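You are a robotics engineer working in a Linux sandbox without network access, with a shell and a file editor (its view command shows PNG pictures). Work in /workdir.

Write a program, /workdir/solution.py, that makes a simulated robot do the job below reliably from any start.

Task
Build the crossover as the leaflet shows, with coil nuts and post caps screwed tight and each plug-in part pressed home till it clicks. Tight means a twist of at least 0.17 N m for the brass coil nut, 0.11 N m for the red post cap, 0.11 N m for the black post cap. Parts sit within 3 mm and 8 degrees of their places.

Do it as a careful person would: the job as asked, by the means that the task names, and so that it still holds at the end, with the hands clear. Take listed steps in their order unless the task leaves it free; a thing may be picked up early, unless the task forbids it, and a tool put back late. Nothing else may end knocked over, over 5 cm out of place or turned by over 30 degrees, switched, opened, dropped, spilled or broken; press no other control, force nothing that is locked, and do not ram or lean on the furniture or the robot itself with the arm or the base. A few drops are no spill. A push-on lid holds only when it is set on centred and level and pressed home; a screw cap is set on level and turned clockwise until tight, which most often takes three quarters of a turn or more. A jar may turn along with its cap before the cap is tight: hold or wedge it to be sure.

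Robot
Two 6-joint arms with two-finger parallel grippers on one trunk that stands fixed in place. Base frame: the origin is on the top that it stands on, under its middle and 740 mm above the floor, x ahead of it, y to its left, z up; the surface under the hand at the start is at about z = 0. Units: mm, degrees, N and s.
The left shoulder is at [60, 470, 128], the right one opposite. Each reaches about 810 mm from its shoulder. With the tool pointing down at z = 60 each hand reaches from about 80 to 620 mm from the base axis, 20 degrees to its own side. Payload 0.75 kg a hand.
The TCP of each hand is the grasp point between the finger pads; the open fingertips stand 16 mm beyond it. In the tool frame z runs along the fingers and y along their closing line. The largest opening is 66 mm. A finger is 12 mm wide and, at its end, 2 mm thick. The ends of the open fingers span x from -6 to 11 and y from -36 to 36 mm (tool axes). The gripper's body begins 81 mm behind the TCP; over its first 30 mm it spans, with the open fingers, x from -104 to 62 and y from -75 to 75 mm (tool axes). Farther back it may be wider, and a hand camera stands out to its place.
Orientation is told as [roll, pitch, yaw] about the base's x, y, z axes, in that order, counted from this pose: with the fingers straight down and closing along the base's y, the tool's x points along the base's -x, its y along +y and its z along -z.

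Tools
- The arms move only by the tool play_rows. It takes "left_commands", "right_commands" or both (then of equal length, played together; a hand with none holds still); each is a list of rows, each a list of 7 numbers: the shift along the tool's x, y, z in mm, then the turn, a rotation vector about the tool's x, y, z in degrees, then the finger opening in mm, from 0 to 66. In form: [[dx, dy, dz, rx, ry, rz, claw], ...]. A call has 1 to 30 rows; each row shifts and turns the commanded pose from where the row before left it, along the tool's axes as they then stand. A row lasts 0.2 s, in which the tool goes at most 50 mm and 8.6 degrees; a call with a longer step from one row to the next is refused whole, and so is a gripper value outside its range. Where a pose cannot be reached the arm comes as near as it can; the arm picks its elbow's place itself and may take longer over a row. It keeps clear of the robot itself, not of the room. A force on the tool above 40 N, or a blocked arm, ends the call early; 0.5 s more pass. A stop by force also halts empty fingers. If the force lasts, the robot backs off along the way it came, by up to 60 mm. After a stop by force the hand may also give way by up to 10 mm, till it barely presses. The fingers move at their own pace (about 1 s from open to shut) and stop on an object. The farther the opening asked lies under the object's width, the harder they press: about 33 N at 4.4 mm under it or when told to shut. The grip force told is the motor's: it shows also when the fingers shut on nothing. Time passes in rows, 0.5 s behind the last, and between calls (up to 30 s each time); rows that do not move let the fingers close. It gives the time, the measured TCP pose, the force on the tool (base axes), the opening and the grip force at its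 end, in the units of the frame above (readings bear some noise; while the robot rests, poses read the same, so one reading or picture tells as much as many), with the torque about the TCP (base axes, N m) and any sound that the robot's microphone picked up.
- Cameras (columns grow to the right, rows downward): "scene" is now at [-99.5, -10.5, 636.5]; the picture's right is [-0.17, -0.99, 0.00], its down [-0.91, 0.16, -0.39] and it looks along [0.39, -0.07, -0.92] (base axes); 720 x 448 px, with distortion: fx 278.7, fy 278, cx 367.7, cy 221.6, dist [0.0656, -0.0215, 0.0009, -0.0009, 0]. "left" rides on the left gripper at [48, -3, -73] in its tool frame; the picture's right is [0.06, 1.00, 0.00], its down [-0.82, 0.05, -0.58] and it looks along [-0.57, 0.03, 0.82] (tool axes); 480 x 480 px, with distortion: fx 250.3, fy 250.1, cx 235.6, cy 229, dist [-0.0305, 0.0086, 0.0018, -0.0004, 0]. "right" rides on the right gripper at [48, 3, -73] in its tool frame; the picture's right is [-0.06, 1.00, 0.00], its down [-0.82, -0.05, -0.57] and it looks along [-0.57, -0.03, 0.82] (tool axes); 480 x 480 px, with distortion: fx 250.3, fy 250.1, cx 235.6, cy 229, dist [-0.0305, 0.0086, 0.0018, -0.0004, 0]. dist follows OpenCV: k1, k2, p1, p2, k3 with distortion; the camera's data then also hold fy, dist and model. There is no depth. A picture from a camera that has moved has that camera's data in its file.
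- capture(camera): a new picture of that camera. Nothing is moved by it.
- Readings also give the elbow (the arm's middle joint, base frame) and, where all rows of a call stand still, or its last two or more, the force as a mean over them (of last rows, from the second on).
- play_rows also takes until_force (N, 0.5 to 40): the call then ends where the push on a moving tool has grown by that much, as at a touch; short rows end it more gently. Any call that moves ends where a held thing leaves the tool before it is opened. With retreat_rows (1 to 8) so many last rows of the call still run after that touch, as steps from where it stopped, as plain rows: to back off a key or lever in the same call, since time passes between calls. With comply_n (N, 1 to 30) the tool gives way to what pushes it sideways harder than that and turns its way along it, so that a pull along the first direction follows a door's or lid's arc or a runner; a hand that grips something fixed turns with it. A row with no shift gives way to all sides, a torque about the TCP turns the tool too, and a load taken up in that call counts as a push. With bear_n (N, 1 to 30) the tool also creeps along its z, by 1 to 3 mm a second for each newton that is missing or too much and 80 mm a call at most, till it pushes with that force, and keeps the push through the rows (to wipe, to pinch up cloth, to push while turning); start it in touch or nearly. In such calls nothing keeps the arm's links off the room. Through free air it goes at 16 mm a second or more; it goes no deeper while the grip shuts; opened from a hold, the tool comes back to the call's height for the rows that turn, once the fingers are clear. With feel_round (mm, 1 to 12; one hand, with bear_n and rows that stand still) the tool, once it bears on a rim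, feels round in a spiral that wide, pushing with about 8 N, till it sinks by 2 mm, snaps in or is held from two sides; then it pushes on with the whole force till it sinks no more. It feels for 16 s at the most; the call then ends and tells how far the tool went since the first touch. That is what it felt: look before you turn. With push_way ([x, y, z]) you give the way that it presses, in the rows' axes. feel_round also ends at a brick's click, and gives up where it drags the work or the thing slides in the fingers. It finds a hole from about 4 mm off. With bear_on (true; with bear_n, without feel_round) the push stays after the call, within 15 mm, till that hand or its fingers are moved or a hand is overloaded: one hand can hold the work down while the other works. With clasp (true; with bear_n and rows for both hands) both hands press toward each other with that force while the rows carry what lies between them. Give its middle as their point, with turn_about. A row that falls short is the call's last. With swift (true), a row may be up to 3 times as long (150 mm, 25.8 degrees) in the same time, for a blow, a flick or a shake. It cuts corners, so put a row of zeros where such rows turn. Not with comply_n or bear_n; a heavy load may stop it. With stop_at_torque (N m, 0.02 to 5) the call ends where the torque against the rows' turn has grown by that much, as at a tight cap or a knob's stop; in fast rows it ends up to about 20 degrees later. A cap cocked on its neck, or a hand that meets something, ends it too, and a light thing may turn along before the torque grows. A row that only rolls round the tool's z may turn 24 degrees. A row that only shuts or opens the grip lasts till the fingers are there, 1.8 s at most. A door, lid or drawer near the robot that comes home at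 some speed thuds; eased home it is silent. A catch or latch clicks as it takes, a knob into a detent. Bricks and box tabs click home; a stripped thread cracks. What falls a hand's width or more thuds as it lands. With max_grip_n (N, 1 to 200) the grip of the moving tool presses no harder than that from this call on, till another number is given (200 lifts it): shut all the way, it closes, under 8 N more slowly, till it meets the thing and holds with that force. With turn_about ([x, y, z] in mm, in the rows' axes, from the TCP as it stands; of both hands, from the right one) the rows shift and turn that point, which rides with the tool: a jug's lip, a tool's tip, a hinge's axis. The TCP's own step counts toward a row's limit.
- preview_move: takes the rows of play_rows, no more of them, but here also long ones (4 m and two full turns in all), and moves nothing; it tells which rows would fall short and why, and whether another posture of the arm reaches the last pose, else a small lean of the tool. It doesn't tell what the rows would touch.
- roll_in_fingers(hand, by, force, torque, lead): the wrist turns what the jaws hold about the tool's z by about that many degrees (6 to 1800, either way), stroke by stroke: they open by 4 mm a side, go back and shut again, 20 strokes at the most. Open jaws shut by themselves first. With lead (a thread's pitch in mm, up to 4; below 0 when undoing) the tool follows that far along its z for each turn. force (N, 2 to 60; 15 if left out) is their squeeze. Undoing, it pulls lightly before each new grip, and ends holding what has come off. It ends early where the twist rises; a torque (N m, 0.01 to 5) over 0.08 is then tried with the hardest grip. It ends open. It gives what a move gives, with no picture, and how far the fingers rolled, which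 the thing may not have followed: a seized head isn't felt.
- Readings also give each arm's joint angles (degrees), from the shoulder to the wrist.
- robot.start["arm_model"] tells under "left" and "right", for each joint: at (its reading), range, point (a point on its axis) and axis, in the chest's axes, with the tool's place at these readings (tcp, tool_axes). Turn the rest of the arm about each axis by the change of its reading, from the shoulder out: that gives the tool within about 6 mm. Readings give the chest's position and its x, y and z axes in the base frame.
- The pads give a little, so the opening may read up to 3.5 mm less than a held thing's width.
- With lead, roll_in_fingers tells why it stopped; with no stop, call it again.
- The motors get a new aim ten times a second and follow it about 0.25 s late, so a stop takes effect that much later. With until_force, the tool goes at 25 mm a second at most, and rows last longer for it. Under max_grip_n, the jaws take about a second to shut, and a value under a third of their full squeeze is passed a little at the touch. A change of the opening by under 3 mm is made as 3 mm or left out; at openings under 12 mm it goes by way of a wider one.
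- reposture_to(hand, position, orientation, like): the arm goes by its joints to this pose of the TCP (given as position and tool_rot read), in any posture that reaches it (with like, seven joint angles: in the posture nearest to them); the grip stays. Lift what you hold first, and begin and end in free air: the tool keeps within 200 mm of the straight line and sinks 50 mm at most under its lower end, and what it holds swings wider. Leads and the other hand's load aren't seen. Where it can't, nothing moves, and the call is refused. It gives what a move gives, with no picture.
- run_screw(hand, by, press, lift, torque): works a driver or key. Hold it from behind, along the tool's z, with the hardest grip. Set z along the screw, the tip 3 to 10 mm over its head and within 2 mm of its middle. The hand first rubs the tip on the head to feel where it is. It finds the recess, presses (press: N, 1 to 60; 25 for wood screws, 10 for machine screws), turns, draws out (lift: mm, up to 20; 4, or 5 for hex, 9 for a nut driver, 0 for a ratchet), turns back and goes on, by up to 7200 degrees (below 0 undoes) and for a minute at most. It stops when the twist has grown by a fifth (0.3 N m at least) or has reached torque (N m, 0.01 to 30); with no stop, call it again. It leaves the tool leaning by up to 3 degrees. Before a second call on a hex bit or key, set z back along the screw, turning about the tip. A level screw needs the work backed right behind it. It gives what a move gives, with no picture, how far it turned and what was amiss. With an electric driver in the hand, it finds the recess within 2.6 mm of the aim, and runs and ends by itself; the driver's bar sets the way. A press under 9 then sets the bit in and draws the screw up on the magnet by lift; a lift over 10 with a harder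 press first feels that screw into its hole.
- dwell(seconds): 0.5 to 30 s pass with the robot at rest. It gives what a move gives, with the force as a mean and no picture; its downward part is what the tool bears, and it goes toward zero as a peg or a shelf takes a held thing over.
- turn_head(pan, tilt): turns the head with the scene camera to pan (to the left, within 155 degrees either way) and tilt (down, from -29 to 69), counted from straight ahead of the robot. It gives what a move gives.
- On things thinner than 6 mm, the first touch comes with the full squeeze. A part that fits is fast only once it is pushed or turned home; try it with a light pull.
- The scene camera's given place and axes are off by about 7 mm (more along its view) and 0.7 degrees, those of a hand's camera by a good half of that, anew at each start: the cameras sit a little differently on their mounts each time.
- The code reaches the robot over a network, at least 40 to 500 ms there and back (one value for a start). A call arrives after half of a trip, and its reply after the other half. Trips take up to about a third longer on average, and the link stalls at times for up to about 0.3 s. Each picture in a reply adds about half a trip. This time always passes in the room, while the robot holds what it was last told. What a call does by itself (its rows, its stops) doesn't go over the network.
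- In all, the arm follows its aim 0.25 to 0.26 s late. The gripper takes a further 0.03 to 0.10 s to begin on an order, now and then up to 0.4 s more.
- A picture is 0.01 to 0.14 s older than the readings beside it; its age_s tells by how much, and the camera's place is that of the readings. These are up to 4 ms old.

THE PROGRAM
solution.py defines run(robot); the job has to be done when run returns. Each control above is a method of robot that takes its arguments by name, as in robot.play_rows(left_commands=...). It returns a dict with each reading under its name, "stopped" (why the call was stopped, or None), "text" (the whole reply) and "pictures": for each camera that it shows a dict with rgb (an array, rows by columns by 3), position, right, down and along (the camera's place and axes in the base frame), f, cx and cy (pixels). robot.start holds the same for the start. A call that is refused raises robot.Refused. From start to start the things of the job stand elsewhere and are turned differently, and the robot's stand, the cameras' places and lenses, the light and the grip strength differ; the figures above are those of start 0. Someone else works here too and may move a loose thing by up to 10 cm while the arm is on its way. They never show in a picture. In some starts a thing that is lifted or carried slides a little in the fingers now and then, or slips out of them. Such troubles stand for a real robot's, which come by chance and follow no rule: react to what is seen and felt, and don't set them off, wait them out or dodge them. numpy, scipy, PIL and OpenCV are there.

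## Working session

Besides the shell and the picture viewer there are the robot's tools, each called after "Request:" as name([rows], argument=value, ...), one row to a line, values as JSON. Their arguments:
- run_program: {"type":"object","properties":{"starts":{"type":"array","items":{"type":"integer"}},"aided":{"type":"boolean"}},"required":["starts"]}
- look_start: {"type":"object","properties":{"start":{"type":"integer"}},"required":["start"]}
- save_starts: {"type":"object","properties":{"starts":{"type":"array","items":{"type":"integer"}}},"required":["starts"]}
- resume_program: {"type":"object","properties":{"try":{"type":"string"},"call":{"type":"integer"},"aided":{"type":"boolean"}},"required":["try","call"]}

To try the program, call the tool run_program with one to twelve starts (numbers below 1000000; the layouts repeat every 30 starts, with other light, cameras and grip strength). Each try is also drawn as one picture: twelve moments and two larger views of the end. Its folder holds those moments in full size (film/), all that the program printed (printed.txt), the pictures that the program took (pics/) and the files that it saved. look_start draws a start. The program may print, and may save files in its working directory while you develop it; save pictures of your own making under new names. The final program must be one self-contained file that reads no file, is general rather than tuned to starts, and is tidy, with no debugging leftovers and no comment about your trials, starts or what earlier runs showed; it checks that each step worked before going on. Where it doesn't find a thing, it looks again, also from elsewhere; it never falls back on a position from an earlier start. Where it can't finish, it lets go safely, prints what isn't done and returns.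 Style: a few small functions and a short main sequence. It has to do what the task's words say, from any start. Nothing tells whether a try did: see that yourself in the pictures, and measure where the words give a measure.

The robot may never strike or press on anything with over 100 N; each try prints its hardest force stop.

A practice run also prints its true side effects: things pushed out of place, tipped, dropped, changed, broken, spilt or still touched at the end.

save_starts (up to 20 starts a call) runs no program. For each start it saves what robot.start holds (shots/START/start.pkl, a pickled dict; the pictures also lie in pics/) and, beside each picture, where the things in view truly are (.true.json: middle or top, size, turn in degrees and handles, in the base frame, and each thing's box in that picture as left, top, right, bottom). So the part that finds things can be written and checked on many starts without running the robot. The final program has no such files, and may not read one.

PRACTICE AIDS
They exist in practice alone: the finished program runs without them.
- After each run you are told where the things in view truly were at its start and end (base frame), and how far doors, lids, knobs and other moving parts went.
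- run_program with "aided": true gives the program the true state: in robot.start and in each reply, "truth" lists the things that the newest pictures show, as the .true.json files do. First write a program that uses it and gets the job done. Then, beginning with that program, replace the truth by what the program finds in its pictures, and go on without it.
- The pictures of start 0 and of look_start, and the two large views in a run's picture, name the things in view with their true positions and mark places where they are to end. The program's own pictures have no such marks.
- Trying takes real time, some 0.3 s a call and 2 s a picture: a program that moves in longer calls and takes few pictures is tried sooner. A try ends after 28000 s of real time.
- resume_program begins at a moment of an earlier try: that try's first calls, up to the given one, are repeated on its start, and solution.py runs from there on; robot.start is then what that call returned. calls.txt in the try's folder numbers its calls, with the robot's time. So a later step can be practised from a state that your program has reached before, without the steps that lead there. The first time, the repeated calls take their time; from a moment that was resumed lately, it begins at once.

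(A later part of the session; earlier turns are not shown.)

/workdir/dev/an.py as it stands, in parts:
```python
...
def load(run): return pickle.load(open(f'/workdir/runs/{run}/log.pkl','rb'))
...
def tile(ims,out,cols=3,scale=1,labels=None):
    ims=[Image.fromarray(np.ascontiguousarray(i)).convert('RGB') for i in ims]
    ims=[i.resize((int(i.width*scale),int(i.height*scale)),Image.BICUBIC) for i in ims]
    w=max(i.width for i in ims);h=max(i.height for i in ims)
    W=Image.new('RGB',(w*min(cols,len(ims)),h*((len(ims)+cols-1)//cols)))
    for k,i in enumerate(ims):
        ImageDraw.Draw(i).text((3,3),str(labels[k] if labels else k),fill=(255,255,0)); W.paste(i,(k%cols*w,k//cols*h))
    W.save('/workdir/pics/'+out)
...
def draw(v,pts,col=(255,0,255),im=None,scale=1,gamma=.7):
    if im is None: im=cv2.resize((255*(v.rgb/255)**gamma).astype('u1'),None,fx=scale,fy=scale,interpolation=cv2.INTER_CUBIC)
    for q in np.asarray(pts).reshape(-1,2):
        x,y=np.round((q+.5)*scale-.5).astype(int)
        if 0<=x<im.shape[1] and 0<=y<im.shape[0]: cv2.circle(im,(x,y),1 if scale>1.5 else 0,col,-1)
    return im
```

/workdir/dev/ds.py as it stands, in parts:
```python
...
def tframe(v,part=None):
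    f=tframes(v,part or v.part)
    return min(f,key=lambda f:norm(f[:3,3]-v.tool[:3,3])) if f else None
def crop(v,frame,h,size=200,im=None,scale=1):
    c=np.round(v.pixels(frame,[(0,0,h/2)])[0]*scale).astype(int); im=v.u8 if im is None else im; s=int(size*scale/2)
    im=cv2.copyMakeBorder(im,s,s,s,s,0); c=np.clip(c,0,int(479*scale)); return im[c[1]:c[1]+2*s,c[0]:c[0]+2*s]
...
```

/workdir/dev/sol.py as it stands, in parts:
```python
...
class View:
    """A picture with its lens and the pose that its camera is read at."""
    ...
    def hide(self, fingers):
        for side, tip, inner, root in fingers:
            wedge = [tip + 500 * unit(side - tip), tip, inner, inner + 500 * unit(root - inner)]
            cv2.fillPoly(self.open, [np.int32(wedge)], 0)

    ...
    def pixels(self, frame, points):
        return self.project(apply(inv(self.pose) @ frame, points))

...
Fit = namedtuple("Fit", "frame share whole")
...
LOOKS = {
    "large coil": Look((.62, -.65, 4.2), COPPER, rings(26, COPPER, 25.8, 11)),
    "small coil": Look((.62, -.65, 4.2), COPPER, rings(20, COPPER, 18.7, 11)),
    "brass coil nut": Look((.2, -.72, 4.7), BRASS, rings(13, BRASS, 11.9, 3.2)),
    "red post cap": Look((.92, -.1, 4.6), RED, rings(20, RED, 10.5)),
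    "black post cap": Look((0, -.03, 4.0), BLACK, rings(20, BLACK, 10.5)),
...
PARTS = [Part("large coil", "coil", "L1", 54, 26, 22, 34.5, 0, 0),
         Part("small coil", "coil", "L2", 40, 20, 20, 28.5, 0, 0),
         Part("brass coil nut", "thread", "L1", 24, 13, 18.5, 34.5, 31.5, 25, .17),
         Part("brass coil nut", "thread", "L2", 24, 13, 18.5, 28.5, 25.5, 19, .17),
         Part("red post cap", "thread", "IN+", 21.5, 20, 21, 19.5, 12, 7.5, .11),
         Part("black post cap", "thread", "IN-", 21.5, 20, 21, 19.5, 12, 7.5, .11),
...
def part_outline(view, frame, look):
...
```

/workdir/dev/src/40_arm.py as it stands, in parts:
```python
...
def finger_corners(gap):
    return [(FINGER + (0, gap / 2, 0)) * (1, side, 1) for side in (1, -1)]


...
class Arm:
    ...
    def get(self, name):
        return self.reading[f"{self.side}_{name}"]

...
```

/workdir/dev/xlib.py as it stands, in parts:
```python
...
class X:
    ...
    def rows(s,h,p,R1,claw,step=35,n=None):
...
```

Request:
run_program(starts=[4,8,15,9], aided=true)

```text
start 4: the program ran to its end; ended at 708 s after 345 calls; force stops 0; side effects: none; picture: runs/027_start4/film.png
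truly, at the start (base frame, mm): large coil middle [300.0, 327.0, 18.0], turned -90.0 degrees; small coil middle [300.0, 239.0, 15.0], turned -90.0 degrees; brass coil nut middle [228.0, 325.0, 12.0], turned -90.0 degrees; brass coil nut middle [228.0, 245.0, 12.0], turned -90.0 degrees; blue plug-in capacitor middle [299.0, -284.0, 37.0], turned -83.0 degrees; red capacitor middle [176.0, -300.0, 32.0], turned -83.0 degrees; yellow capacitor middle [237.0, -292.0, 27.0], turned -83.0 degrees; white resistor middle [289.0, -205.0, 25.0], turned -83.0 degrees; green resistor middle [166.0, -220.0, 24.0], turned -83.0 degrees; orange fuse middle [227.0, -213.0, 27.0], turned -83.0 degrees; red post cap middle [168.0, 245.0, 15.0], turned -90.0 degrees; black post cap middle [168.0, 325.0, 15.0], turned -90.0 degrees; crossover leaflet middle [501.0, 2.0, 133.0], turned -91.0 degrees; crossover board middle [240.0, 25.0, 29.0], turned -90.0 degrees; blue parts tray middle [240.0, 285.0, 7.0], turned -90.0 degrees; grey parts tray middle [232.0, -252.0, 10.0], turned -83.0 degrees
truly, at the end (base frame, mm): large coil middle [274.0, 114.0, 35.0], turned -90.0 degrees; small coil middle [276.0, -65.0, 32.0], turned -81.0 degrees; brass coil nut middle [274.0, 114.0, 54.0], turned -110.0 degrees; brass coil nut middle [228.0, 245.0, 12.0], turned -90.0 degrees; blue plug-in capacitor middle [299.0, -284.0, 37.0], turned -83.0 degrees; red capacitor middle [176.0, -300.0, 32.0], turned -83.0 degrees; yellow capacitor middle [237.0, -292.0, 27.0], turned -83.0 degrees; white resistor middle [289.0, -205.0, 25.0], turned -83.0 degrees; green resistor middle [166.0, -220.0, 24.0], turned -83.0 degrees; orange fuse middle [227.0, -213.0, 27.0], turned -83.0 degrees; red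 post cap middle [168.0, 245.0, 15.0], turned -90.0 degrees; black post cap middle [168.0, 325.0, 15.0], turned -90.0 degrees; blue parts tray middle [240.0, 285.0, 7.0], turned -90.0 degrees; grey parts tray middle [232.0, -252.0, 10.0], turned -83.0 degrees; red grille cloth middle [336.0, 507.0, 21.0], its own corners [[353.0, 596.0, 1.0], [417.0, 500.0, 1.0], [237.0, 453.0, 1.0], [267.0, 501.0, 37.0]], 23% lying open; crossover board middle [239.0, 26.0, 29.0], turned -90.0 degrees

start 8: the program ran to its end; ended at 1590 s after 853 calls; force stops 0; side effects: none; picture: runs/027_start8/film.png
truly, at the start (base frame, mm): large coil middle [396.0, 289.0, 18.0], turned -83.0 degrees; small coil middle [407.0, 201.0, 15.0], turned -83.0 degrees; brass coil nut middle [325.0, 278.0, 12.0], turned -83.0 degrees; brass coil nut middle [335.0, 199.0, 12.0], turned -83.0 degrees; blue plug-in capacitor middle [398.0, -324.0, 37.0], turned -84.0 degrees; red capacitor middle [275.0, -337.0, 32.0], turned -84.0 degrees; yellow capacitor middle [336.0, -330.0, 27.0], turned -84.0 degrees; white resistor middle [389.0, -244.0, 25.0], turned -84.0 degrees; green resistor middle [266.0, -258.0, 24.0], turned -84.0 degrees; orange fuse middle [327.0, -251.0, 27.0], turned -84.0 degrees; red post cap middle [275.0, 192.0, 15.0], turned -83.0 degrees; black post cap middle [265.0, 271.0, 15.0], turned -83.0 degrees; blue parts tray middle [342.0, 240.0, 7.0], turned -83.0 degrees; crossover board middle [340.0, -25.0, 29.0], turned -90.0 degrees; grey parts tray middle [332.0, -291.0, 10.0], turned -84.0 degrees; crossover leaflet middle [604.0, -35.0, 133.0], turned -87.0 degrees
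truly, at the end (base frame, mm): large coil middle [375.0, 65.0, 35.0], turned -83.0 degrees; small coil middle [375.0, -114.0, 32.0], turned -83.0 degrees; brass coil nut middle [375.0, 64.0, 54.0], turned -99.0 degrees; brass coil nut middle [375.0, -114.0, 48.0], turned -99.0 degrees; blue plug-in capacitor middle [391.0, -2.0, 40.0], turned -90.0 degrees; red capacitor middle [391.0, -54.0, 35.0], turned -90.0 degrees; yellow capacitor middle [356.0, -335.0, 27.0], turned -84.0 degrees; white resistor middle [339.0, -54.0, 28.0], turned -90.0 degrees; green resistor middle [287.0, -54.0, 27.0], turned -90.0 degrees; orange fuse middle [287.0, -114.0, 30.0], turned -90.0 degrees; red post cap middle [287.0, 81.0, 40.0], turned -83.0 degrees; black post cap middle [287.0, 24.0, 40.0], turned -92.0 degrees; grey parts tray middle [332.0, -291.0, 10.0], turned -83.0 degrees; blue parts tray middle [342.0, 240.0, 7.0], turned -83.0 degrees; red grille cloth middle [436.0, 457.0, 21.0], its own corners [[453.0, 546.0, 1.0], [517.0, 449.0, 1.0], [337.0, 403.0, 1.0], [368.0, 451.0, 37.0]], 23% lying open; crossover board middle [339.0, -24.0, 29.0], turned -90.0 degrees

start 15: the program ran to its end; ended at 972 s after 549 calls; force stops 0; side effects: none; picture: runs/027_start15/film.png
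truly, at the start (base frame, mm): large coil middle [317.0, 331.0, 18.0], turned -94.0 degrees; small coil middle [312.0, 243.0, 15.0], turned -94.0 degrees; brass coil nut middle [245.0, 333.0, 12.0], turned -94.0 degrees; brass coil nut middle [241.0, 253.0, 12.0], turned -94.0 degrees; blue plug-in capacitor middle [282.0, -315.0, 37.0], turned -98.0 degrees; red capacitor middle [159.0, -298.0, 32.0], turned -98.0 degrees; yellow capacitor middle [220.0, -307.0, 27.0], turned -98.0 degrees; white resistor middle [293.0, -236.0, 25.0], turned -98.0 degrees; green resistor middle [170.0, -219.0, 24.0], turned -98.0 degrees; orange fuse middle [231.0, -227.0, 27.0], turned -98.0 degrees; red post cap middle [181.0, 257.0, 15.0], turned -94.0 degrees; black post cap middle [186.0, 337.0, 15.0], turned -94.0 degrees; crossover leaflet middle [499.0, 47.0, 133.0], turned -87.0 degrees; crossover board middle [240.0, 25.0, 29.0], turned -90.0 degrees; grey parts tray middle [226.0, -267.0, 10.0], turned -98.0 degrees; blue parts tray middle [255.0, 293.0, 7.0], turned -94.0 degrees
truly, at the end (base frame, mm): large coil middle [278.0, 115.0, 35.0], turned -95.0 degrees; small coil middle [274.0, -64.0, 32.0], turned -95.0 degrees; brass coil nut middle [278.0, 114.0, 54.0], turned -114.0 degrees; brass coil nut middle [275.0, -64.0, 48.0], turned -113.0 degrees; blue plug-in capacitor middle [282.0, -315.0, 37.0], turned -98.0 degrees; red capacitor middle [159.0, -298.0, 32.0], turned -98.0 degrees; yellow capacitor middle [220.0, -307.0, 27.0], turned -98.0 degrees; white resistor middle [293.0, -236.0, 25.0], turned -98.0 degrees; green resistor middle [170.0, -219.0, 24.0], turned -98.0 degrees; orange fuse middle [231.0, -227.0, 27.0], turned -98.0 degrees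; red post cap middle [190.0, 133.0, 40.0], turned -95.0 degrees; black post cap middle [189.0, 76.0, 40.0], turned 78.0 degrees; blue parts tray middle [255.0, 292.0, 7.0], turned -94.0 degrees; grey parts tray middle [226.0, -267.0, 10.0], turned -98.0 degrees; red grille cloth middle [336.0, 507.0, 21.0], its own corners [[353.0, 596.0, 1.0], [417.0, 499.0, 1.0], [237.0, 453.0, 1.0], [268.0, 501.0, 37.0]], 23% lying open; crossover board middle [240.0, 27.0, 29.0], turned -91.0 degrees

start 9: the program ran to its end; ended at 1022 s after 620 calls; force stops 0; side effects: none; picture: runs/027_start9/film.png
truly, at the start (base frame, mm): large coil middle [419.0, 323.0, 18.0], turned -96.0 degrees; small coil middle [411.0, 235.0, 15.0], turned -96.0 degrees; brass coil nut middle [347.0, 328.0, 12.0], turned -96.0 degrees; brass coil nut middle [340.0, 248.0, 12.0], turned -96.0 degrees; blue plug-in capacitor middle [390.0, -271.0, 37.0], turned -86.0 degrees; red capacitor middle [266.0, -280.0, 32.0], turned -86.0 degrees; yellow capacitor middle [328.0, -276.0, 27.0], turned -86.0 degrees; white resistor middle [384.0, -192.0, 25.0], turned -86.0 degrees; green resistor middle [260.0, -201.0, 24.0], turned -86.0 degrees; orange fuse middle [322.0, -196.0, 27.0], turned -86.0 degrees; red post cap middle [280.0, 254.0, 15.0], turned -96.0 degrees; black post cap middle [288.0, 333.0, 15.0], turned -96.0 degrees; grey parts tray middle [325.0, -236.0, 10.0], turned -86.0 degrees; crossover board middle [340.0, 25.0, 29.0], turned -90.0 degrees; blue parts tray middle [355.0, 287.0, 7.0], turned -96.0 degrees; crossover leaflet middle [597.0, 55.0, 133.0], turned -93.0 degrees
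truly, at the end (base frame, mm): large coil middle [375.0, 114.0, 35.0], turned -96.0 degrees; small coil middle [375.0, -64.0, 32.0], turned -93.0 degrees; brass coil nut middle [375.0, 113.0, 54.0], turned -116.0 degrees; brass coil nut middle [375.0, -65.0, 48.0], turned -113.0 degrees; blue plug-in capacitor middle [391.0, 47.0, 40.0], turned -90.0 degrees; red capacitor middle [391.0, -5.0, 35.0], turned -90.0 degrees; white resistor middle [339.0, -5.0, 28.0], turned -90.0 degrees; green resistor middle [287.0, -5.0, 27.0], turned -90.0 degrees; orange fuse middle [287.0, -65.0, 30.0], turned -90.0 degrees; red post cap middle [287.0, 130.0, 40.0], turned -97.0 degrees; black post cap middle [287.0, 73.0, 40.0], turned 42.0 degrees; grey parts tray middle [325.0, -236.0, 10.0], turned -86.0 degrees; blue parts tray middle [355.0, 287.0, 7.0], turned -96.0 degrees; red grille cloth middle [436.0, 507.0, 21.0], its own corners [[453.0, 596.0, 1.0], [517.0, 499.0, 1.0], [337.0, 453.0, 1.0], [368.0, 501.0, 37.0]], 23% lying open; crossover board middle [339.0, 25.0, 29.0], turned -90.0 degrees; crossover leaflet middle [597.0, 55.0, 133.0], turned -93.0 degrees
```

```bash
cd /workdir/runs; for s in 4 15 8 9; do echo == $s; grep -E "Trying|Stopped|Not done|!!|Traceback|MARK|calibrate|built" 027_start$s/printed.txt | cut -c1-170; done
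```

```text
== 4
[16]    calibrate l -> 0.4
[29]    calibrate r -> 0.5
MARK L1coil 29 t=59
MARK L2coil 59 t=114
      !! MOVED small coil [300.0, 239.0, 15.0] -> [294.0, 330.0, 15.0] yaw -90.0 -83.0 tilt 0 ['pick', 'grasp', 'refit']
Trying again: the small coil is no longer where it was.
MARK L1thread 131 t=255
MARK L2thread 212 t=428
Trying again: something is in the way of the left hand.
Trying again: something is in the way of the left hand.
Trying again: something is in the way of the left hand.
Trying again: something is in the way of the left hand.
Trying again: something is in the way of the left hand.
Trying again: something is in the way of the left hand.
Trying again: something is in the way of the left hand.
Trying again: something is in the way of the left hand.
Not done: brass coil nut on L2, red post cap on IN+, black post cap on IN-, blue plug-in capacitor on C1, red capacitor on C2, yellow capacitor on C3, white resistor on R
== 15
[16]    calibrate l -> 0.3
[29]    calibrate r -> 0.5
MARK L1coil 29 t=50
MARK L2coil 55 t=90
MARK L1thread 104 t=171
MARK L2thread 184 t=318
MARK IN+thread 293 t=509
MARK IN-thread 345 t=601
MARK C1plug 415 t=727
Trying again: something is in the way of the right hand.
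Trying again: something is in the way of the right hand.
Trying again: something is in the way of the right hand.
Trying again: something is in the way of the right hand.
Trying again: something is in the way of the right hand.
Trying again: something is in the way of the right hand.
Trying again: something is in the way of the right hand.
Trying again: something is in the way of the right hand.
Not done: blue plug-in capacitor on C1, red capacitor on C2, yellow capacitor on C3, white resistor on R1, green resistor on R2, orange fuse on F1
== 8
[16]    calibrate l -> 0.5
[29]    calibrate r -> 0.4
MARK L1coil 29 t=54
MARK L2coil 58 t=104
MARK L1thread 110 t=199
MARK L2thread 201 t=370
MARK IN+thread 319 t=594
MARK IN-thread 373 t=697
MARK C1plug 431 t=807
MARK C2plug 467 t=876
MARK C3plug 501 t=942
Trying again: something is in the way of the right hand.
MARK R1plug 538 t=1014
Trying again: the white resistor is not in the fingers.
Trying again: the white resistor is not in the fingers.
Trying again: the white resistor is not in the fingers.
MARK R2plug 622 t=1165
MARK F1plug 654 t=1226
Trying again: the orange fuse did not click.
Trying again: the orange fuse did not click.
Trying again: the orange fuse did not click.
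Trying again: the orange fuse did not click.
Trying again: the orange fuse did not click.
Trying again: the orange fuse did not click.
Trying again: the orange fuse did not click.
Not done: orange fuse on F1
== 9
[16]    calibrate l -> 0.3
[29]    calibrate r -> 0.4
MARK L1coil 29 t=47
MARK L2coil 55 t=86
      !! MOVED small coil [411.0, 235.0, 15.0] -> [390.0, 284.0, 15.0] yaw -96.0 -93.0 tilt 0 ['pick', 'grasp', 'refit']
Trying again: the small coil is no longer where it was.
MARK L1thread 111 t=176
MARK L2thread 189 t=310
MARK IN+thread 293 t=484
Trying again: something is in the way of the left hand.
MARK IN-thread 365 t=602
MARK C1plug 425 t=700
MARK C2plug 458 t=755
MARK C3plug 488 t=805
MARK R1plug 516 t=851
MARK R2plug 545 t=900
MARK F1plug 579 t=954
The crossover is built.
```

```bash
cd /workdir/runs; sed -n '/MARK L2thread/,+22p' 027_start4/printed.txt | cut -c1-170; echo; sed -n '/MARK C1plug/,+16p' 027_start15/printed.txt | cut -c1-170; echo;  sed -n '/MARK C3plug/,/MARK R2plug/p' 027_start8/printed.txt | cut -c1-170; echo;  sed -n '/MARK F1plug/,+48p' 027_start8/printed.txt | cut -c1-170
```

```text
MARK L2thread 212 t=428
[214]          search whole 0.79 err [ 0.2  0.8 -0.2] tilt 0
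[214]     search brass coil nut/L2 -> l [228.2 237.2   5.    0.    0.   -0. ]
[216]          refit whole 0.84 err [ 0.2  0.5 -0.2] tilt 0
Trying again: something is in the way of the left hand.
[223]     free_hands brass coil nut/L2 -> None
[228]          height_on_spot whole 0.28 err [   1.9 -178.4   -5.6] tilt 0
[228]      height_on_spot r brass coil nut/L2 -> None
[231]          search whole 0.78 err [ 0.5  0.7 -0.3] tilt 0
[231]     search brass coil nut/L2 -> l [228.5 237.1   5.    0.    0.   -0. ]
[233]          refit whole 0.84 err [ 0.2  0.3 -0.1] tilt 0
Trying again: something is in the way of the left hand.
[240]     free_hands brass coil nut/L2 -> None
[245]          height_on_spot whole 0.26 err [   1.8 -178.5   -5.2] tilt 0
[245]      height_on_spot r brass coil nut/L2 -> None
[248]          search whole 0.78 err [ 0.2  0.6 -0.3] tilt 0
[248]     search brass coil nut/L2 -> l [228.2 237.    5.    0.    0.   -0. ]
[250]          refit whole 0.83 err [-0.   0.5 -0.4] tilt 0
Trying again: something is in the way of the left hand.
[257]     free_hands brass coil nut/L2 -> None
[262]          height_on_spot whole 0.25 err [   1.5 -178.3   -5.2] tilt 0
[262]      height_on_spot r brass coil nut/L2 -> None
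[265]          search whole 0.79 err [ 0.4  0.6 -0.2] tilt 0

MARK C1plug 415 t=727
[418]          search whole 0.49 err [-1.  -1.1 -0.3] yaw -0 tilt 0
[420]          search whole 0.85 err [-1.1 -0.8 -0.5] yaw -0 tilt 0
[420]     search blue plug-in capacitor/C1 -> r [ 273.6 -318.5   19.     0.     0.    81.7]
[422]          refit whole 0.83 err [-1.2 -0.7  0.4] yaw -1 tilt 0
Trying again: something is in the way of the right hand.
[429]     free_hands blue plug-in capacitor/C1 -> None
[433]          height_on_spot whole 0.26 err [ 11.7 363.    1.2] yaw 7 tilt 0
[433]      height_on_spot r blue plug-in capacitor/C1 -> None
[435]          search whole 0.47 err [-0.7 -1.2 -0.2] yaw -0 tilt 0
[437]          search whole 0.86 err [-1.  -0.7 -0.3] yaw -0 tilt 0
[437]     search blue plug-in capacitor/C1 -> r [ 273.6 -318.5   19.     0.     0.    81.8]
[439]          refit whole 0.83 err [-1.3 -0.9  0.3] yaw -1 tilt 0
Trying again: something is in the way of the right hand.
[446]     free_hands blue plug-in capacitor/C1 -> None
[450]          height_on_spot whole 0.25 err [ 11.4 362.6   2.8] yaw 6 tilt 0
[450]      height_on_spot r blue plug-in capacitor/C1 -> None

MARK C3plug 501 t=942
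[503]          search whole 0.83 err [ 0.6 -1.2 -1.2] yaw -0 tilt 0
[503]     search yellow capacitor/C3 -> r [ 329.1 -347.4   19.     0.     0.    95.7]
[505]          refit whole 0.80 err [0.2 0.3 0.1] yaw 0 tilt 0
[508]          refit whole 0.81 err [ 0.  -0.1  0.6] yaw 0 tilt 0
[511]          refit whole 0.81 err [-0.3 -0.5  1.6] yaw 0 tilt 0
[512]      grasp r yellow capacitor/C3 -> None [   1.3    0.    20.6   -0.  -179.7   -0. ]
[515]          sight whole 0.59 slide [ 2.9  0.  -8.1  0.  -2.2  0. ] held err [-0.2  0.5 -2.2] yaw -0 tilt 1 gap 14.8
[517]          sight whole 0.58 slide [ 1.9  0.  -7.8  0.   2.2  0. ] held err [ -0.2   2.6 -10.6] yaw -0 tilt 3 gap 14.8
Trying again: something is in the way of the right hand.
[521]          sight whole 0.61 slide [ 0.2  0.  -5.7  0.   2.1  0. ] held err [ -0.5   5.4 -13. ] yaw -0 tilt 1 gap 14.8
[527]        press 3 off [-3.   -1.13 -4.56] F [-1.0, -0.5, 0.6]
[527]       slip_in r -> True
[528]        press 1 off [-1.71 -0.67 -1.16] F [1.0, 0.4, 2.1]
[532]      set_down r yellow capacitor/C3 -> None
[534]     free_hands yellow capacitor/C3 -> None
[538]          height_on_spot whole 0.49 err [-17.  332.    0.5] yaw -5 tilt 89
[538]      height_on_spot r yellow capacitor/C3 -> -2.4
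[538]    install yellow capacitor/C3 -> True
MARK R1plug 538 t=1014
[540]          search whole 0.85 err [ 1.4  0.7 -0.2] yaw 0 tilt 0
[540]     search white resistor/R1 -> r [ 382.8 -259.4   19.     0.     0.    96.2]
[542]          refit whole 0.85 err [-0.2  0.4  0.4] yaw 0 tilt 0
[544]          refit whole 0.85 err [-0.3  0.3  0.5] yaw 0 tilt 0
[546]          refit whole 0.83 err [-0.5 -0.   0.7] yaw 0 tilt 0
[547]      grasp r white resistor/R1 -> None [  0.5   0.   20.5   0.  179.6   0. ]
[550]          sight whole 0.66 slide [-0.2  0.   1.   0.   0.1  0. ] held err [-0.1  0.5 -1.5] yaw -0 tilt 1 gap 14.8
[552]          sight whole 0.64 slide [ 0.1  0.   1.   0.  -0.9  0. ] held err [ 0.2 -0.4 -0.9] yaw -0 tilt 1 gap 14.8
[557]        press 3 off [0.02 0.21 1.4 ] F [1.5, 2.8, 6.4]
[557]      slip_in r -> True
[557]     engage r white resistor/R1 -> None
[558]        press 6 off [-0.27 -0.24  2.79] F [1.0, 3.3, 12.0]
[559]        press 10 off [-0.19  0.06  1.99] F [1.1, 2.1, 15.8]
[560]      ** click_home ['heard: snap']
[560]        press 14 off [ 0.13 -0.22 -1.9 ] F [2.9, 4.3, 18.0]
[564]          height_on_spot whole 0.75 err [-0.1  0.   6.8] yaw 0 tilt 0
[564]     height_on_spot r white resistor/R1 -> 6.3
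[569]     free_hands white resistor/R1 -> None
[573]          height_on_spot whole 0.73 err [-0.4  0.   7.4] yaw 0 tilt 0
[573]      height_on_spot r white resistor/R1 -> 6.9
[575]          refit whole 0.74 err [ 0.1 -2.   7.4] yaw 1 tilt 0
[577]          refit whole 0.71 err [ 0.1 -2.1  7.5] yaw 1 tilt 0
[579]          refit whole 0.65 err [-0.1 -0.1  6.9] yaw 1 tilt 0
Trying again: the white resistor is not in the fingers.
[585]     free_hands white resistor/R1 -> None
[589]          height_on_spot whole 0.77 err [0.2 0.1 7.6] yaw 0 tilt 0
[589]      height_on_spot r white resistor/R1 -> 6.9
[591]          refit whole 0.77 err [ 0.2 -2.6  7.4] yaw 0 tilt 0
[593]          refit whole 0.75 err [ 0.2 -2.2  7.2] yaw 1 tilt 0
[596]          refit whole 0.66 err [ 0.2 -0.1  6.4] yaw 1 tilt 0
Trying again: the white resistor is not in the fingers.
[602]     free_hands white resistor/R1 -> None
[606]          height_on_spot whole 0.76 err [0.2 0.9 6.7] yaw 0 tilt 0
[606]      height_on_spot r white resistor/R1 -> 6.3
[608]          refit whole 0.75 err [ 0.2 -2.   6.6] yaw 1 tilt 0
[610]          refit whole 0.73 err [-0.  -2.   6.7] yaw 1 tilt 0
[612]          refit whole 0.67 err [-0.1  0.4  5.9] yaw 1 tilt 0
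Trying again: the white resistor is not in the fingers.
[618]     free_hands white resistor/R1 -> None
[622]          height_on_spot whole 0.78 err [ 0.5 -0.5  1.4] yaw 0 tilt 0
[622]      height_on_spot r white resistor/R1 -> 1.0
[622]    install white resistor/R1 -> True
MARK R2plug 622 t=1165

MARK F1plug 654 t=1226
[656]          search whole 0.81 err [0.2 0.7 0.3] yaw 0 tilt 0
[656]     search orange fuse/F1 -> r [ 319.6 -266.5   19.     0.     0.    96.1]
[658]          refit whole 0.80 err [-0.3  0.1  0.2] yaw 1 tilt 0
[661]          refit whole 0.82 err [-0.6 -0.   0.3] yaw 0 tilt 0
[665]          refit whole 0.81 err [-0.4  0.   0.2] yaw 1 tilt 0
[666]      grasp r orange fuse/F1 -> None [  -0.5    0.    19.6   -0.  -179.9   -0. ]
[669]          sight whole 0.64 slide [-0.5  0.  -2.2  0.   4.5  0. ] held err [-0.3  1.2  0.8] yaw -0 tilt 1 gap 14.8
[671]          sight whole 0.67 slide [-0.6  0.  -1.1  0.   3.9  0. ] held err [-0.6 -0.1  1. ] yaw 0 tilt 1 gap 14.8
[677]        press 3 off [-0.28  0.34  1.04] F [1.1, 0.9, 8.5]
[677]      slip_in r -> True
[677]     engage r orange fuse/F1 -> None
[678]      ** click_home ['heard: snap']
[678]        press 6 off [-0.19  0.26  0.55] F [0.1, 2.4, 13.5]
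[682]          height_on_spot whole 0.76 err [ 0.3 -2.1  4.1] yaw 0 tilt 0
[682]     height_on_spot r orange fuse/F1 -> 3.6
[687]     free_hands orange fuse/F1 -> None
[691]          height_on_spot whole 0.75 err [ 0.4 -1.8  3.9] yaw 0 tilt 0
[691]      height_on_spot r orange fuse/F1 -> 3.3
[693]          refit whole 0.76 err [ 0.3 -2.2  4.5] yaw 1 tilt 0
[695]          refit whole 0.76 err [ 0.3 -2.4  4.4] yaw 1 tilt 0
[698]          refit whole 0.75 err [ 0.3 -2.8  3.6] yaw 1 tilt 0
[699]     grasp r orange fuse/F1 -> None [   1.     0.    20.2   -0.  -179.9   -0. ]
[700]        press 6 off [-0.3  -2.66  2.97] F [-2.6, -5.8, 19.6]
[701]        press 10 off [-0.28 -2.67  2.77] F [-1.4, -2.7, 25.0]
[702]        press 14 off [-0.26 -2.58  2.07] F [-2.3, -1.1, 28.1]
[703]        press 18 off [-0.39 -2.58  1.77] F [0.3, 0.5, 27.9]
[704]        press 22 off [-0.47 -2.74  1.08] F [0.5, 0.6, 29.4]
[705]        press 26 off [-0.46 -2.97  0.28] F [2.6, 3.6, 31.4]
Trying again: the orange fuse did not click.
[710]     free_hands orange fuse/F1 -> None
[714]          height_on_spot whole 0.79 err [ 0.6 -2.   3.7] yaw 0 tilt 0
[714]      height_on_spot r orange fuse/F1 -> 3.1
[716]          refit whole 0.78 err [ 0.5 -2.2  4.2] yaw 0 tilt 0
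[719]          refit whole 0.75 err [ 0.5 -2.7  4.1] yaw 1 tilt 0
[721]          refit whole 0.76 err [ 0.2 -2.8  3.4] yaw 1 tilt 0
[722]     grasp r orange fuse/F1 -> None [ -0.6   0.   20.8   0.  179.9   0. ]
[723]        press 6 off [-0.21 -2.24  2.81] F [-2.7, -5.3, 18.2]
[724]        press 10 off [-0.13 -2.23  2.71] F [-1.3, -2.0, 26.9]
[725]        press 14 off [-0.23 -2.17  2.4 ] F [0.3, -0.4, 27.2]
[726]        press 18 off [-0.12 -2.16  2.1 ] F [1.1, 0.0, 28.6]
[727]        press 22 off [-0.25 -2.27  1.5 ] F [1.9, 2.8, 28.7]
[728]        press 26 off [-0.13 -2.51 -0.1 ] F [3.4, 3.1, 30.8]
Trying again: the orange fuse did not click.
[733]     free_hands orange fuse/F1 -> None
[737]          height_on_spot whole 0.75 err [ 0.2 -1.6  4.1] yaw 1 tilt 0
[737]      height_on_spot r orange fuse/F1 -> 3.3
[739]          refit whole 0.78 err [ 0.4 -2.   4.6] yaw 1 tilt 0
[741]          refit whole 0.77 err [ 0.4 -2.4  4.6] yaw 1 tilt 0
```

View /workdir/runs/027_start9/film.png

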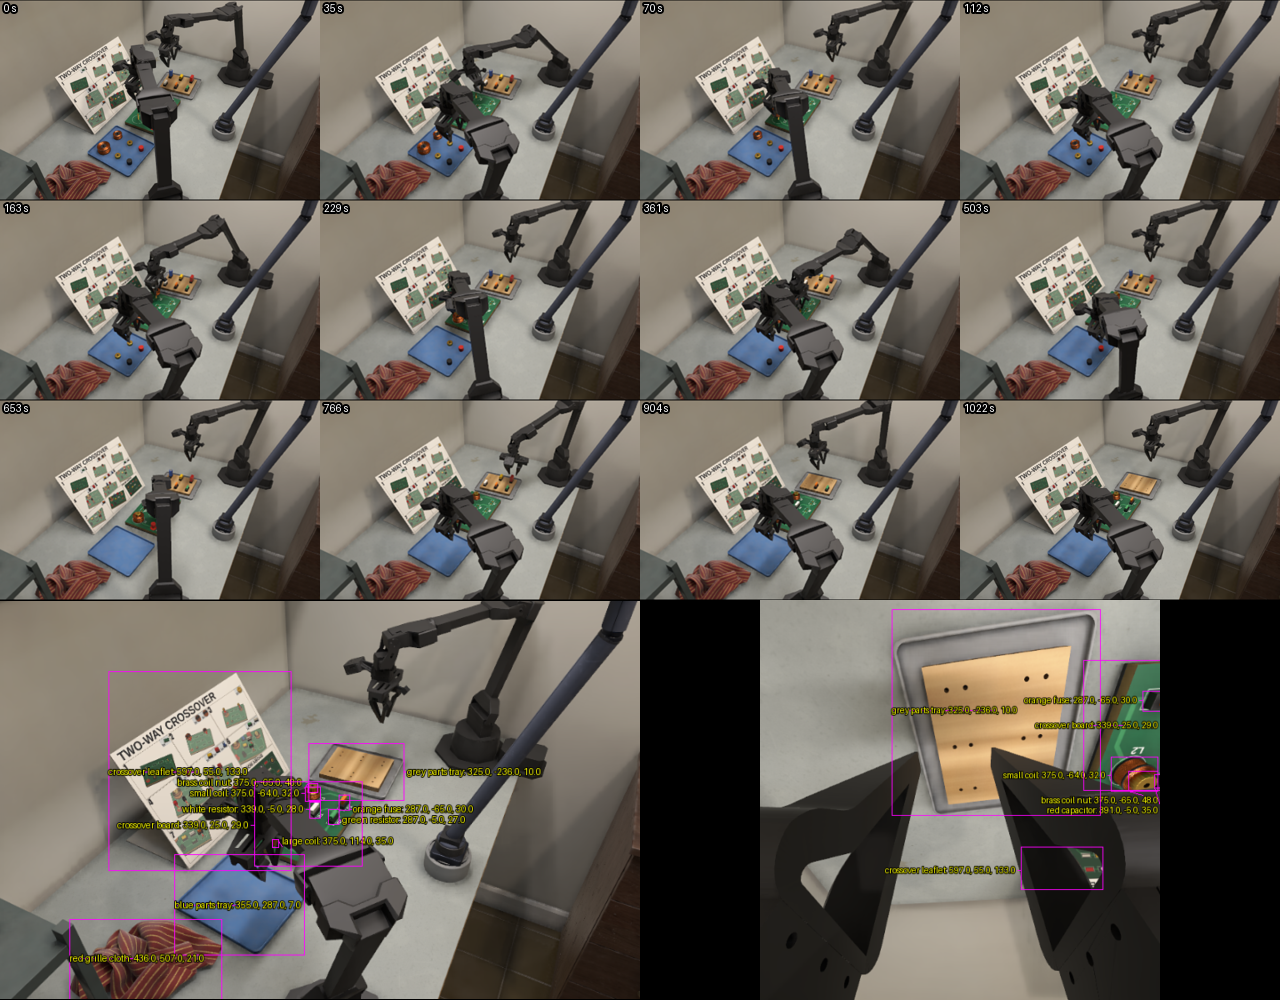

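```bash
cd /workdir/dev; sed -n '/MARK C3plug/,/MARK R1plug/p' ../runs/027_start9/printed.txt | tail -6 | cut -c1-150; grep -h "height_on_spot whole" ../runs/027_start9/printed.txt | tail -6; cat >> ds.py <<'E'
def lean(run):
    L=load(run); W=[e for e in L if e['kind']=='world']; W=W[0]['toworld'] if W else np.eye(4); out=[]
    for e in L:
        if e['kind']=='view':
            v=View.__new__(View); v.__dict__.update(e['view']); v.side=e['side']; v.tag=e['tag']; v.truth=e['truth']; v.mount=e['mount']; v.n=e['n']; v.run=run; v.W=W; v.board=e['board']; v.held=e['held']
            v.part=[p for p in PARTS if e.get('part') and p.name==e['part'][0] and p.spot==e['part'][2]]; v.part=v.part[0] if v.part else None; out.append(v)
    return out
_live=live
def live(v):
    if hasattr(v,'u8'): return _live(v)
    w=View.__new__(View); w.__dict__.update(v.__dict__); w.u8=np.array(Image.open(f'/workdir/runs/{v.run}/pics/{v.n:03d}_{v.side}.png').convert('RGB')); w.rgb=w.u8.astype('f4')
    w.open=np.pad(np.ones((472,472),'f4'),4); w.hide([w.pixels(w.tool,c) for c in finger_corners(w.gap)]); return w
def fits(run): return {e['n']:Fit(*e['fit']) for e in load(run) if e['kind']=='fit'}
E
cat > q1.py <<'E'
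from ds import *
for r,a,b,side in [('027_start4',215,222,'left'),('027_start15',421,428,'right')]:
  for e in load(r):
    if e['kind']=='play_rows' and a<=e['n']<=b:
        R=e['reply']; rows=np.array(e['args'][side+'_commands']); print(e['n'],e['stage'],R[side+'_position'],R[side+'_tool_rot'],R[side+'_joint angles'],R[side+'_contact_force'],len(rows),rows[:,:6].sum(0))
V={v.n:v for v in lean('027_start8')}; F=fits('027_start8'); ims=[];lab=[]
for n in (511,515,517,538,564,573,622,682):
    w=live(V[n]); p=w.part; f=F[n].frame; t=tframe(w,p)
    im=draw(w,w.pixels(f,part_outline(w,f,LOOKS[p.name])[:,:3]),scale=3,gamma=.55)
    if n!=538: im=draw(w,w.pixels(t,part_outline(w,t,LOOKS[p.name])[::2,:3]),(0,255,255),im,3)
    ims.append(crop(w,f,p.height/2,150,im,3)); lab.append(n)
tile(ims,'t1.png',4,1,lab)
E
python3 q1.py
```

```text
[512]      ** click_home ['heard: snap']
[512]        press 6 off [-0.18 -0.17 -0.35] F [-0.2, -0.7, 9.5]
[516]          height_on_spot whole 0.73 err [ 0.1  0.3 -0.5] yaw -0 tilt 0
[516]     height_on_spot r yellow capacitor/C3 -> -1.3
[516]    install yellow capacitor/C3 -> True
MARK R1plug 516 t=851
[458]          height_on_spot whole 0.79 err [ 0.3  0.2 -0.3] yaw 0 tilt 0
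[488]          height_on_spot whole 0.78 err [ 0.1 -1.5  3. ] yaw 0 tilt 0
[516]          height_on_spot whole 0.73 err [ 0.1  0.3 -0.5] yaw -0 tilt 0
[545]          height_on_spot whole 0.74 err [ 0.  -1.1  1.9] yaw -0 tilt 0
[579]          height_on_spot whole 0.68 err [ 0.1 -0.1 -1.4] yaw -0 tilt 0
[619]          height_on_spot whole 0.78 err [-0.  -1.2  2.2] yaw -0 tilt 0
215 pick/grasp/travel [222.0, 238.1, 77.7] [-1.2, -1.5, 1.5] [55.5, -7.4, 0.0, 128.7, -0.7, 56.9, 57.3] [-0.4, 0.3, -1.6] 10 [ -6.61 -51.78  60.25   0.72  -9.75   0.32]
217 pick/grasp [221.2, 235.1, 37.7] [-1.3, -1.6, 1.4] [56.0, -2.2, 0.0, 132.2, -0.9, 48.1, 57.8] [1.5, -0.6, 0.6] 8 [ 0.88 -0.52 39.91  0.04  0.06  0.12]
218 pick/grasp [224.4, 239.2, 36.8] [-1.2, -1.5, 0.1] [54.9, -2.3, 0.0, 132.5, -0.7, 47.9, 55.4] [1.4, -3.0, -1.2] 5 [-3.19  2.55  0.1  -0.02  0.01  1.24]
219 free_hands/withdraw/let_go [221.7, 237.5, 36.6] [-1.3, -1.4, 2.0] [55.5, -2.3, 0.0, 132.5, -0.5, 47.9, 57.7] [0.6, -0.7, -0.9] 1 [ 5.17 -2.82  0.62 -0.01  0.12 -2.  ]
220 free_hands/withdraw/let_go [221.3, 237.3, 36.6] [-1.3, -1.4, 2.0] [55.6, -2.3, 0.0, 132.5, -0.5, 47.9, 57.8] [1.4, -0.8, -0.4] 1 [0. 0. 0. 0. 0. 0.]
221 free_hands/withdraw [215.9, 238.1, 82.2] [-1.7, -1.7, 4.2] [56.5, -8.9, 0.0, 129.3, -0.7, 57.3, 61.1] [0.5, 0.3, -0.6] 8 [  1.13  -3.1  -44.87  -0.02  -0.05  -2.03]Traceback (most recent call last):
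  File "/workdir/dev/q1.py", line 5, in <module>
    R=e['reply']; rows=np.array(e['args'][side+'_commands']); print(e['n'],e['stage'],R[side+'_position'],R[side+'_tool_rot'],R[side+'_joint angles'],R[side+'_contact_force'],len(rows),rows[:,:6].sum(0))
                                ~~~~~~~~~^^^^^^^^^^^^^^^^^^
KeyError: 'left_commands'
```

View /workdir/pics/t1.png

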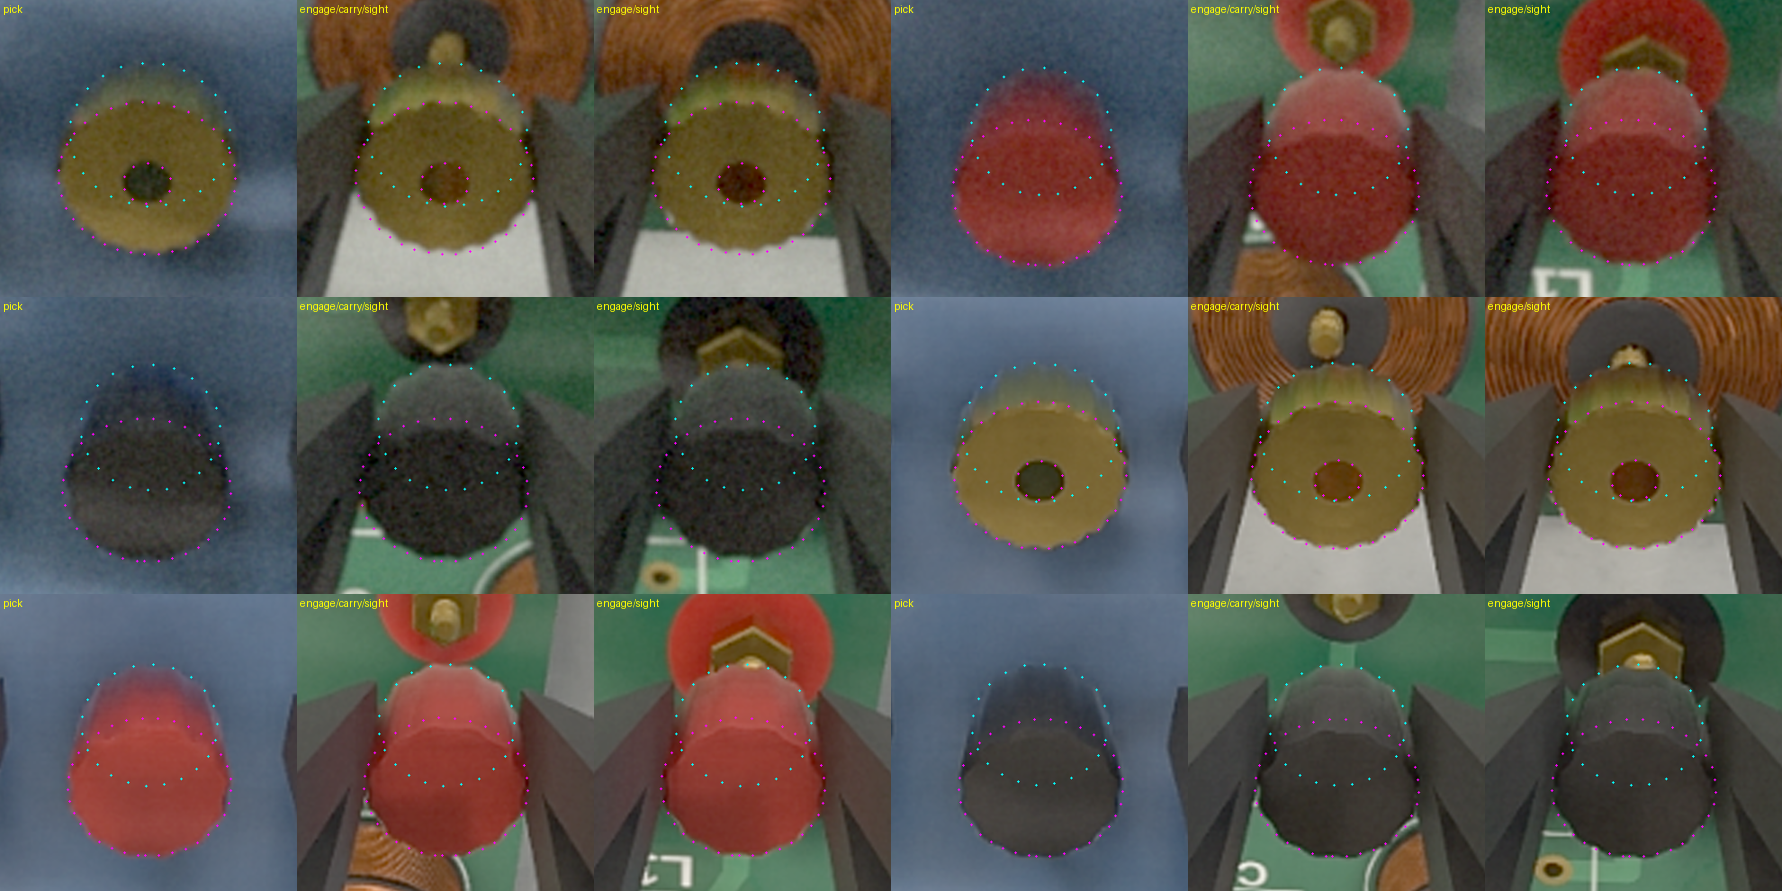

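```bash
cd /workdir/dev; sed -i "s/if e\['kind'\]=='play_rows' and a<=e\['n'\]<=b:/if e['kind']=='mark': print(e['tag'],[x['bias'] for x in e['arms']])\n    if e['kind']=='play_rows' and a<=e['n']<=b and side+'_commands' in e['args']:/; s/215,222/205,219/; s/421,428/416,425/" q1.py; python3 q1.py
```

```text
L1coil [array([0., 0., 0., 0., 0., 0.]), array([0., 0., 0., 0., 0., 0.])]
L2coil [array([-0.15, -0.21, -0.19,  0.37, -0.06, -0.13]), array([0., 0., 0., 0., 0., 0.])]
L1thread [array([ 0.01, -0.12, -0.06,  0.18, -0.06,  0.08]), array([ 0.  , -0.1 , -0.06,  0.17,  0.01,  0.09])]
205 screw_home [272.0, 107.5, 65.7] [-1.8, 0.3, 71.1] [60.1, 17.1, 0.0, 99.0, -1.0, 62.3, 131.7] [-0.9, 1.3, -0.2] 29 [  0.     0.     0.89   0.     0.   320.5 ]
206 screw_home/tighten [272.0, 107.5, 65.7] [-1.8, 0.3, 71.7] [60.1, 17.1, 0.0, 99.0, -1.0, 62.3, 132.3] [1.2, -1.6, 0.4] 3 [0.  0.  0.  0.  0.  2.5]
207 screw_home/tighten [272.1, 107.5, 65.7] [-1.8, 0.3, 69.7] [60.1, 17.1, 0.0, 99.0, -1.1, 62.3, 130.3] [0.0, -0.8, -0.5] 3 [0.  0.  0.  0.  0.  2.5]
208 screw_home/tighten [272.1, 107.5, 65.7] [-1.8, 0.2, 67.2] [60.1, 17.1, 0.0, 99.0, -1.1, 62.3, 127.8] [0.1, -1.7, 1.1] 3 [0.  0.  0.  0.  0.  2.5]
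209 withdraw/let_go [272.1, 107.6, 65.7] [-1.8, 0.2, 67.9] [60.1, 17.1, 0.0, 99.0, -1.1, 62.3, 128.5] [0.5, 0.0, 0.6] 1 [-0.04 -0.09  0.   -0.02  0.02 -3.6 ]
210 withdraw/let_go [271.8, 107.4, 65.7] [-1.8, 0.3, 68.8] [60.1, 17.1, 0.0, 99.0, -0.9, 62.3, 129.3] [0.2, -0.2, -0.8] 1 [0. 0. 0. 0. 0. 0.]
211 withdraw [271.1, 108.7, 107.5] [-1.5, 0.1, 71.1] [60.1, 14.0, 0.0, 95.0, -1.0, 69.7, 131.5] [0.2, 1.3, -0.8] 8 [  0.5   -1.88 -45.03   0.05  -0.01  -1.72]
L2thread [array([0., 0., 0., 0., 0., 0.]), array([ 0.  , -0.1 , -0.06,  0.17,  0.01,  0.09])]
213 search/travel [218.4, 287.3, 137.6] [-1.0, 7.9, 1.9] [43.9, -16.1, 0.0, 125.1, 6.6, 76.0, 43.9] [1.1, -2.3, -0.3] 15 [-75.81 161.53 -31.29  -6.17   8.48  68.87]
215 pick/grasp/travel [222.0, 238.1, 77.7] [-1.2, -1.5, 1.5] [55.5, -7.4, 0.0, 128.7, -0.7, 56.9, 57.3] [-0.4, 0.3, -1.6] 10 [ -6.61 -51.78  60.25   0.72  -9.75   0.32]
217 pick/grasp [221.2, 235.1, 37.7] [-1.3, -1.6, 1.4] [56.0, -2.2, 0.0, 132.2, -0.9, 48.1, 57.8] [1.5, -0.6, 0.6] 8 [ 0.88 -0.52 39.91  0.04  0.06  0.12]
218 pick/grasp [224.4, 239.2, 36.8] [-1.2, -1.5, 0.1] [54.9, -2.3, 0.0, 132.5, -0.7, 47.9, 55.4] [1.4, -3.0, -1.2] 5 [-3.19  2.55  0.1  -0.02  0.01  1.24]
219 free_hands/withdraw/let_go [221.7, 237.5, 36.6] [-1.3, -1.4, 2.0] [55.5, -2.3, 0.0, 132.5, -0.5, 47.9, 57.7] [0.6, -0.7, -0.9] 1 [ 5.17 -2.82  0.62 -0.01  0.12 -2.  ]
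L1coil [array([0., 0., 0., 0., 0., 0.]), array([0., 0., 0., 0., 0., 0.])]
L2coil [array([-0.07, -0.69, -0.16,  0.17, -0.13, -0.3 ]), array([0., 0., 0., 0., 0., 0.])]
L1thread [array([ 0.09, -0.32,  0.09,  0.28, -0.25, -0.2 ]), array([-0.06, -0.41,  0.25,  0.43, -0.33, -0.19])]
L2thread [array([0., 0., 0., 0., 0., 0.]), array([-0.06, -0.41,  0.25,  0.43, -0.33, -0.19])]
IN+thread [array([ 0.17, -0.21,  0.15, -0.01,  0.09, -1.21]), array([0., 0., 0., 0., 0., 0.])]
IN-thread [array([0., 0., 0., 0., 0., 0.]), array([0., 0., 0., 0., 0., 0.])]
C1plug [array([0., 0., 0., 0., 0., 0.]), array([0., 0., 0., 0., 0., 0.])]
417 search/travel [227.8, -239.5, 140.5] [2.9, 8.6, 1.3] [48.2, -8.9, 0.0, 117.5, 8.6, 75.3, 44.6] [-0.5, -0.1, -0.4] 9 [51.75 54.26 35.41 -0.28 10.33  0.28]
419 search/travel [296.1, -239.2, 139.0] [2.9, 8.8, 1.4] [39.7, 0.3, 0.0, 107.5, 7.9, 77.5, 36.4] [-2.2, -1.5, -1.3] 9 [-70.11  -1.31 -11.17   0.13  -0.29  -0.04]
421 pick/grasp/travel [284.5, -311.7, 92.1] [-0.4, -2.5, 82.6] [34.1, -10.5, 0.0, 128.8, 1.8, 59.8, -49.4] [-0.1, 0.4, -0.4] 17 [ 48.59 -47.42  42.31   6.68  -7.87 -81.68]
423 pick/grasp [284.7, -311.1, 89.4] [-0.8, -3.0, 82.3] [34.1, -10.6, 0.0, 129.5, 1.9, 58.5, -49.2] [0.2, 0.7, 0.6] 5 [0.1  0.28 6.01 0.01 0.01 0.32]
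424 pick/grasp [281.8, -312.3, 88.8] [-1.0, -2.6, 81.4] [34.6, -11.1, 0.0, 130.1, 1.4, 58.4, -47.5] [0.5, -0.5, 0.1] 5 [ 0.98  2.86 -0.18  0.25  0.52  0.92]Traceback (most recent call last):
  File "/workdir/dev/q1.py", line 9, in <module>
    w=live(V[n]); p=w.part; f=F[n].frame; t=tframe(w,p)
  File "/workdir/dev/ds.py", line 48, in live
    w=View.__new__(View); w.__dict__.update(v.__dict__); w.u8=np.array(Image.open(f'/workdir/runs/{v.run}/pics/{v.n:03d}_{v.side}.png').convert('RGB')); w.rgb=w.u8.astype('f4')
                                                                       ~~~~~~~~~~^^^^^^^^^^^^^^^^^^^^^^^^^^^^^^^^^^^^^^^^^^^^^^^^^^^^^^
    fp = builtins.open(filename, "rb")
FileNotFoundError: [Errno 2] No such file or directory: '/workdir/runs/027_start8/pics/511_right.png'
```

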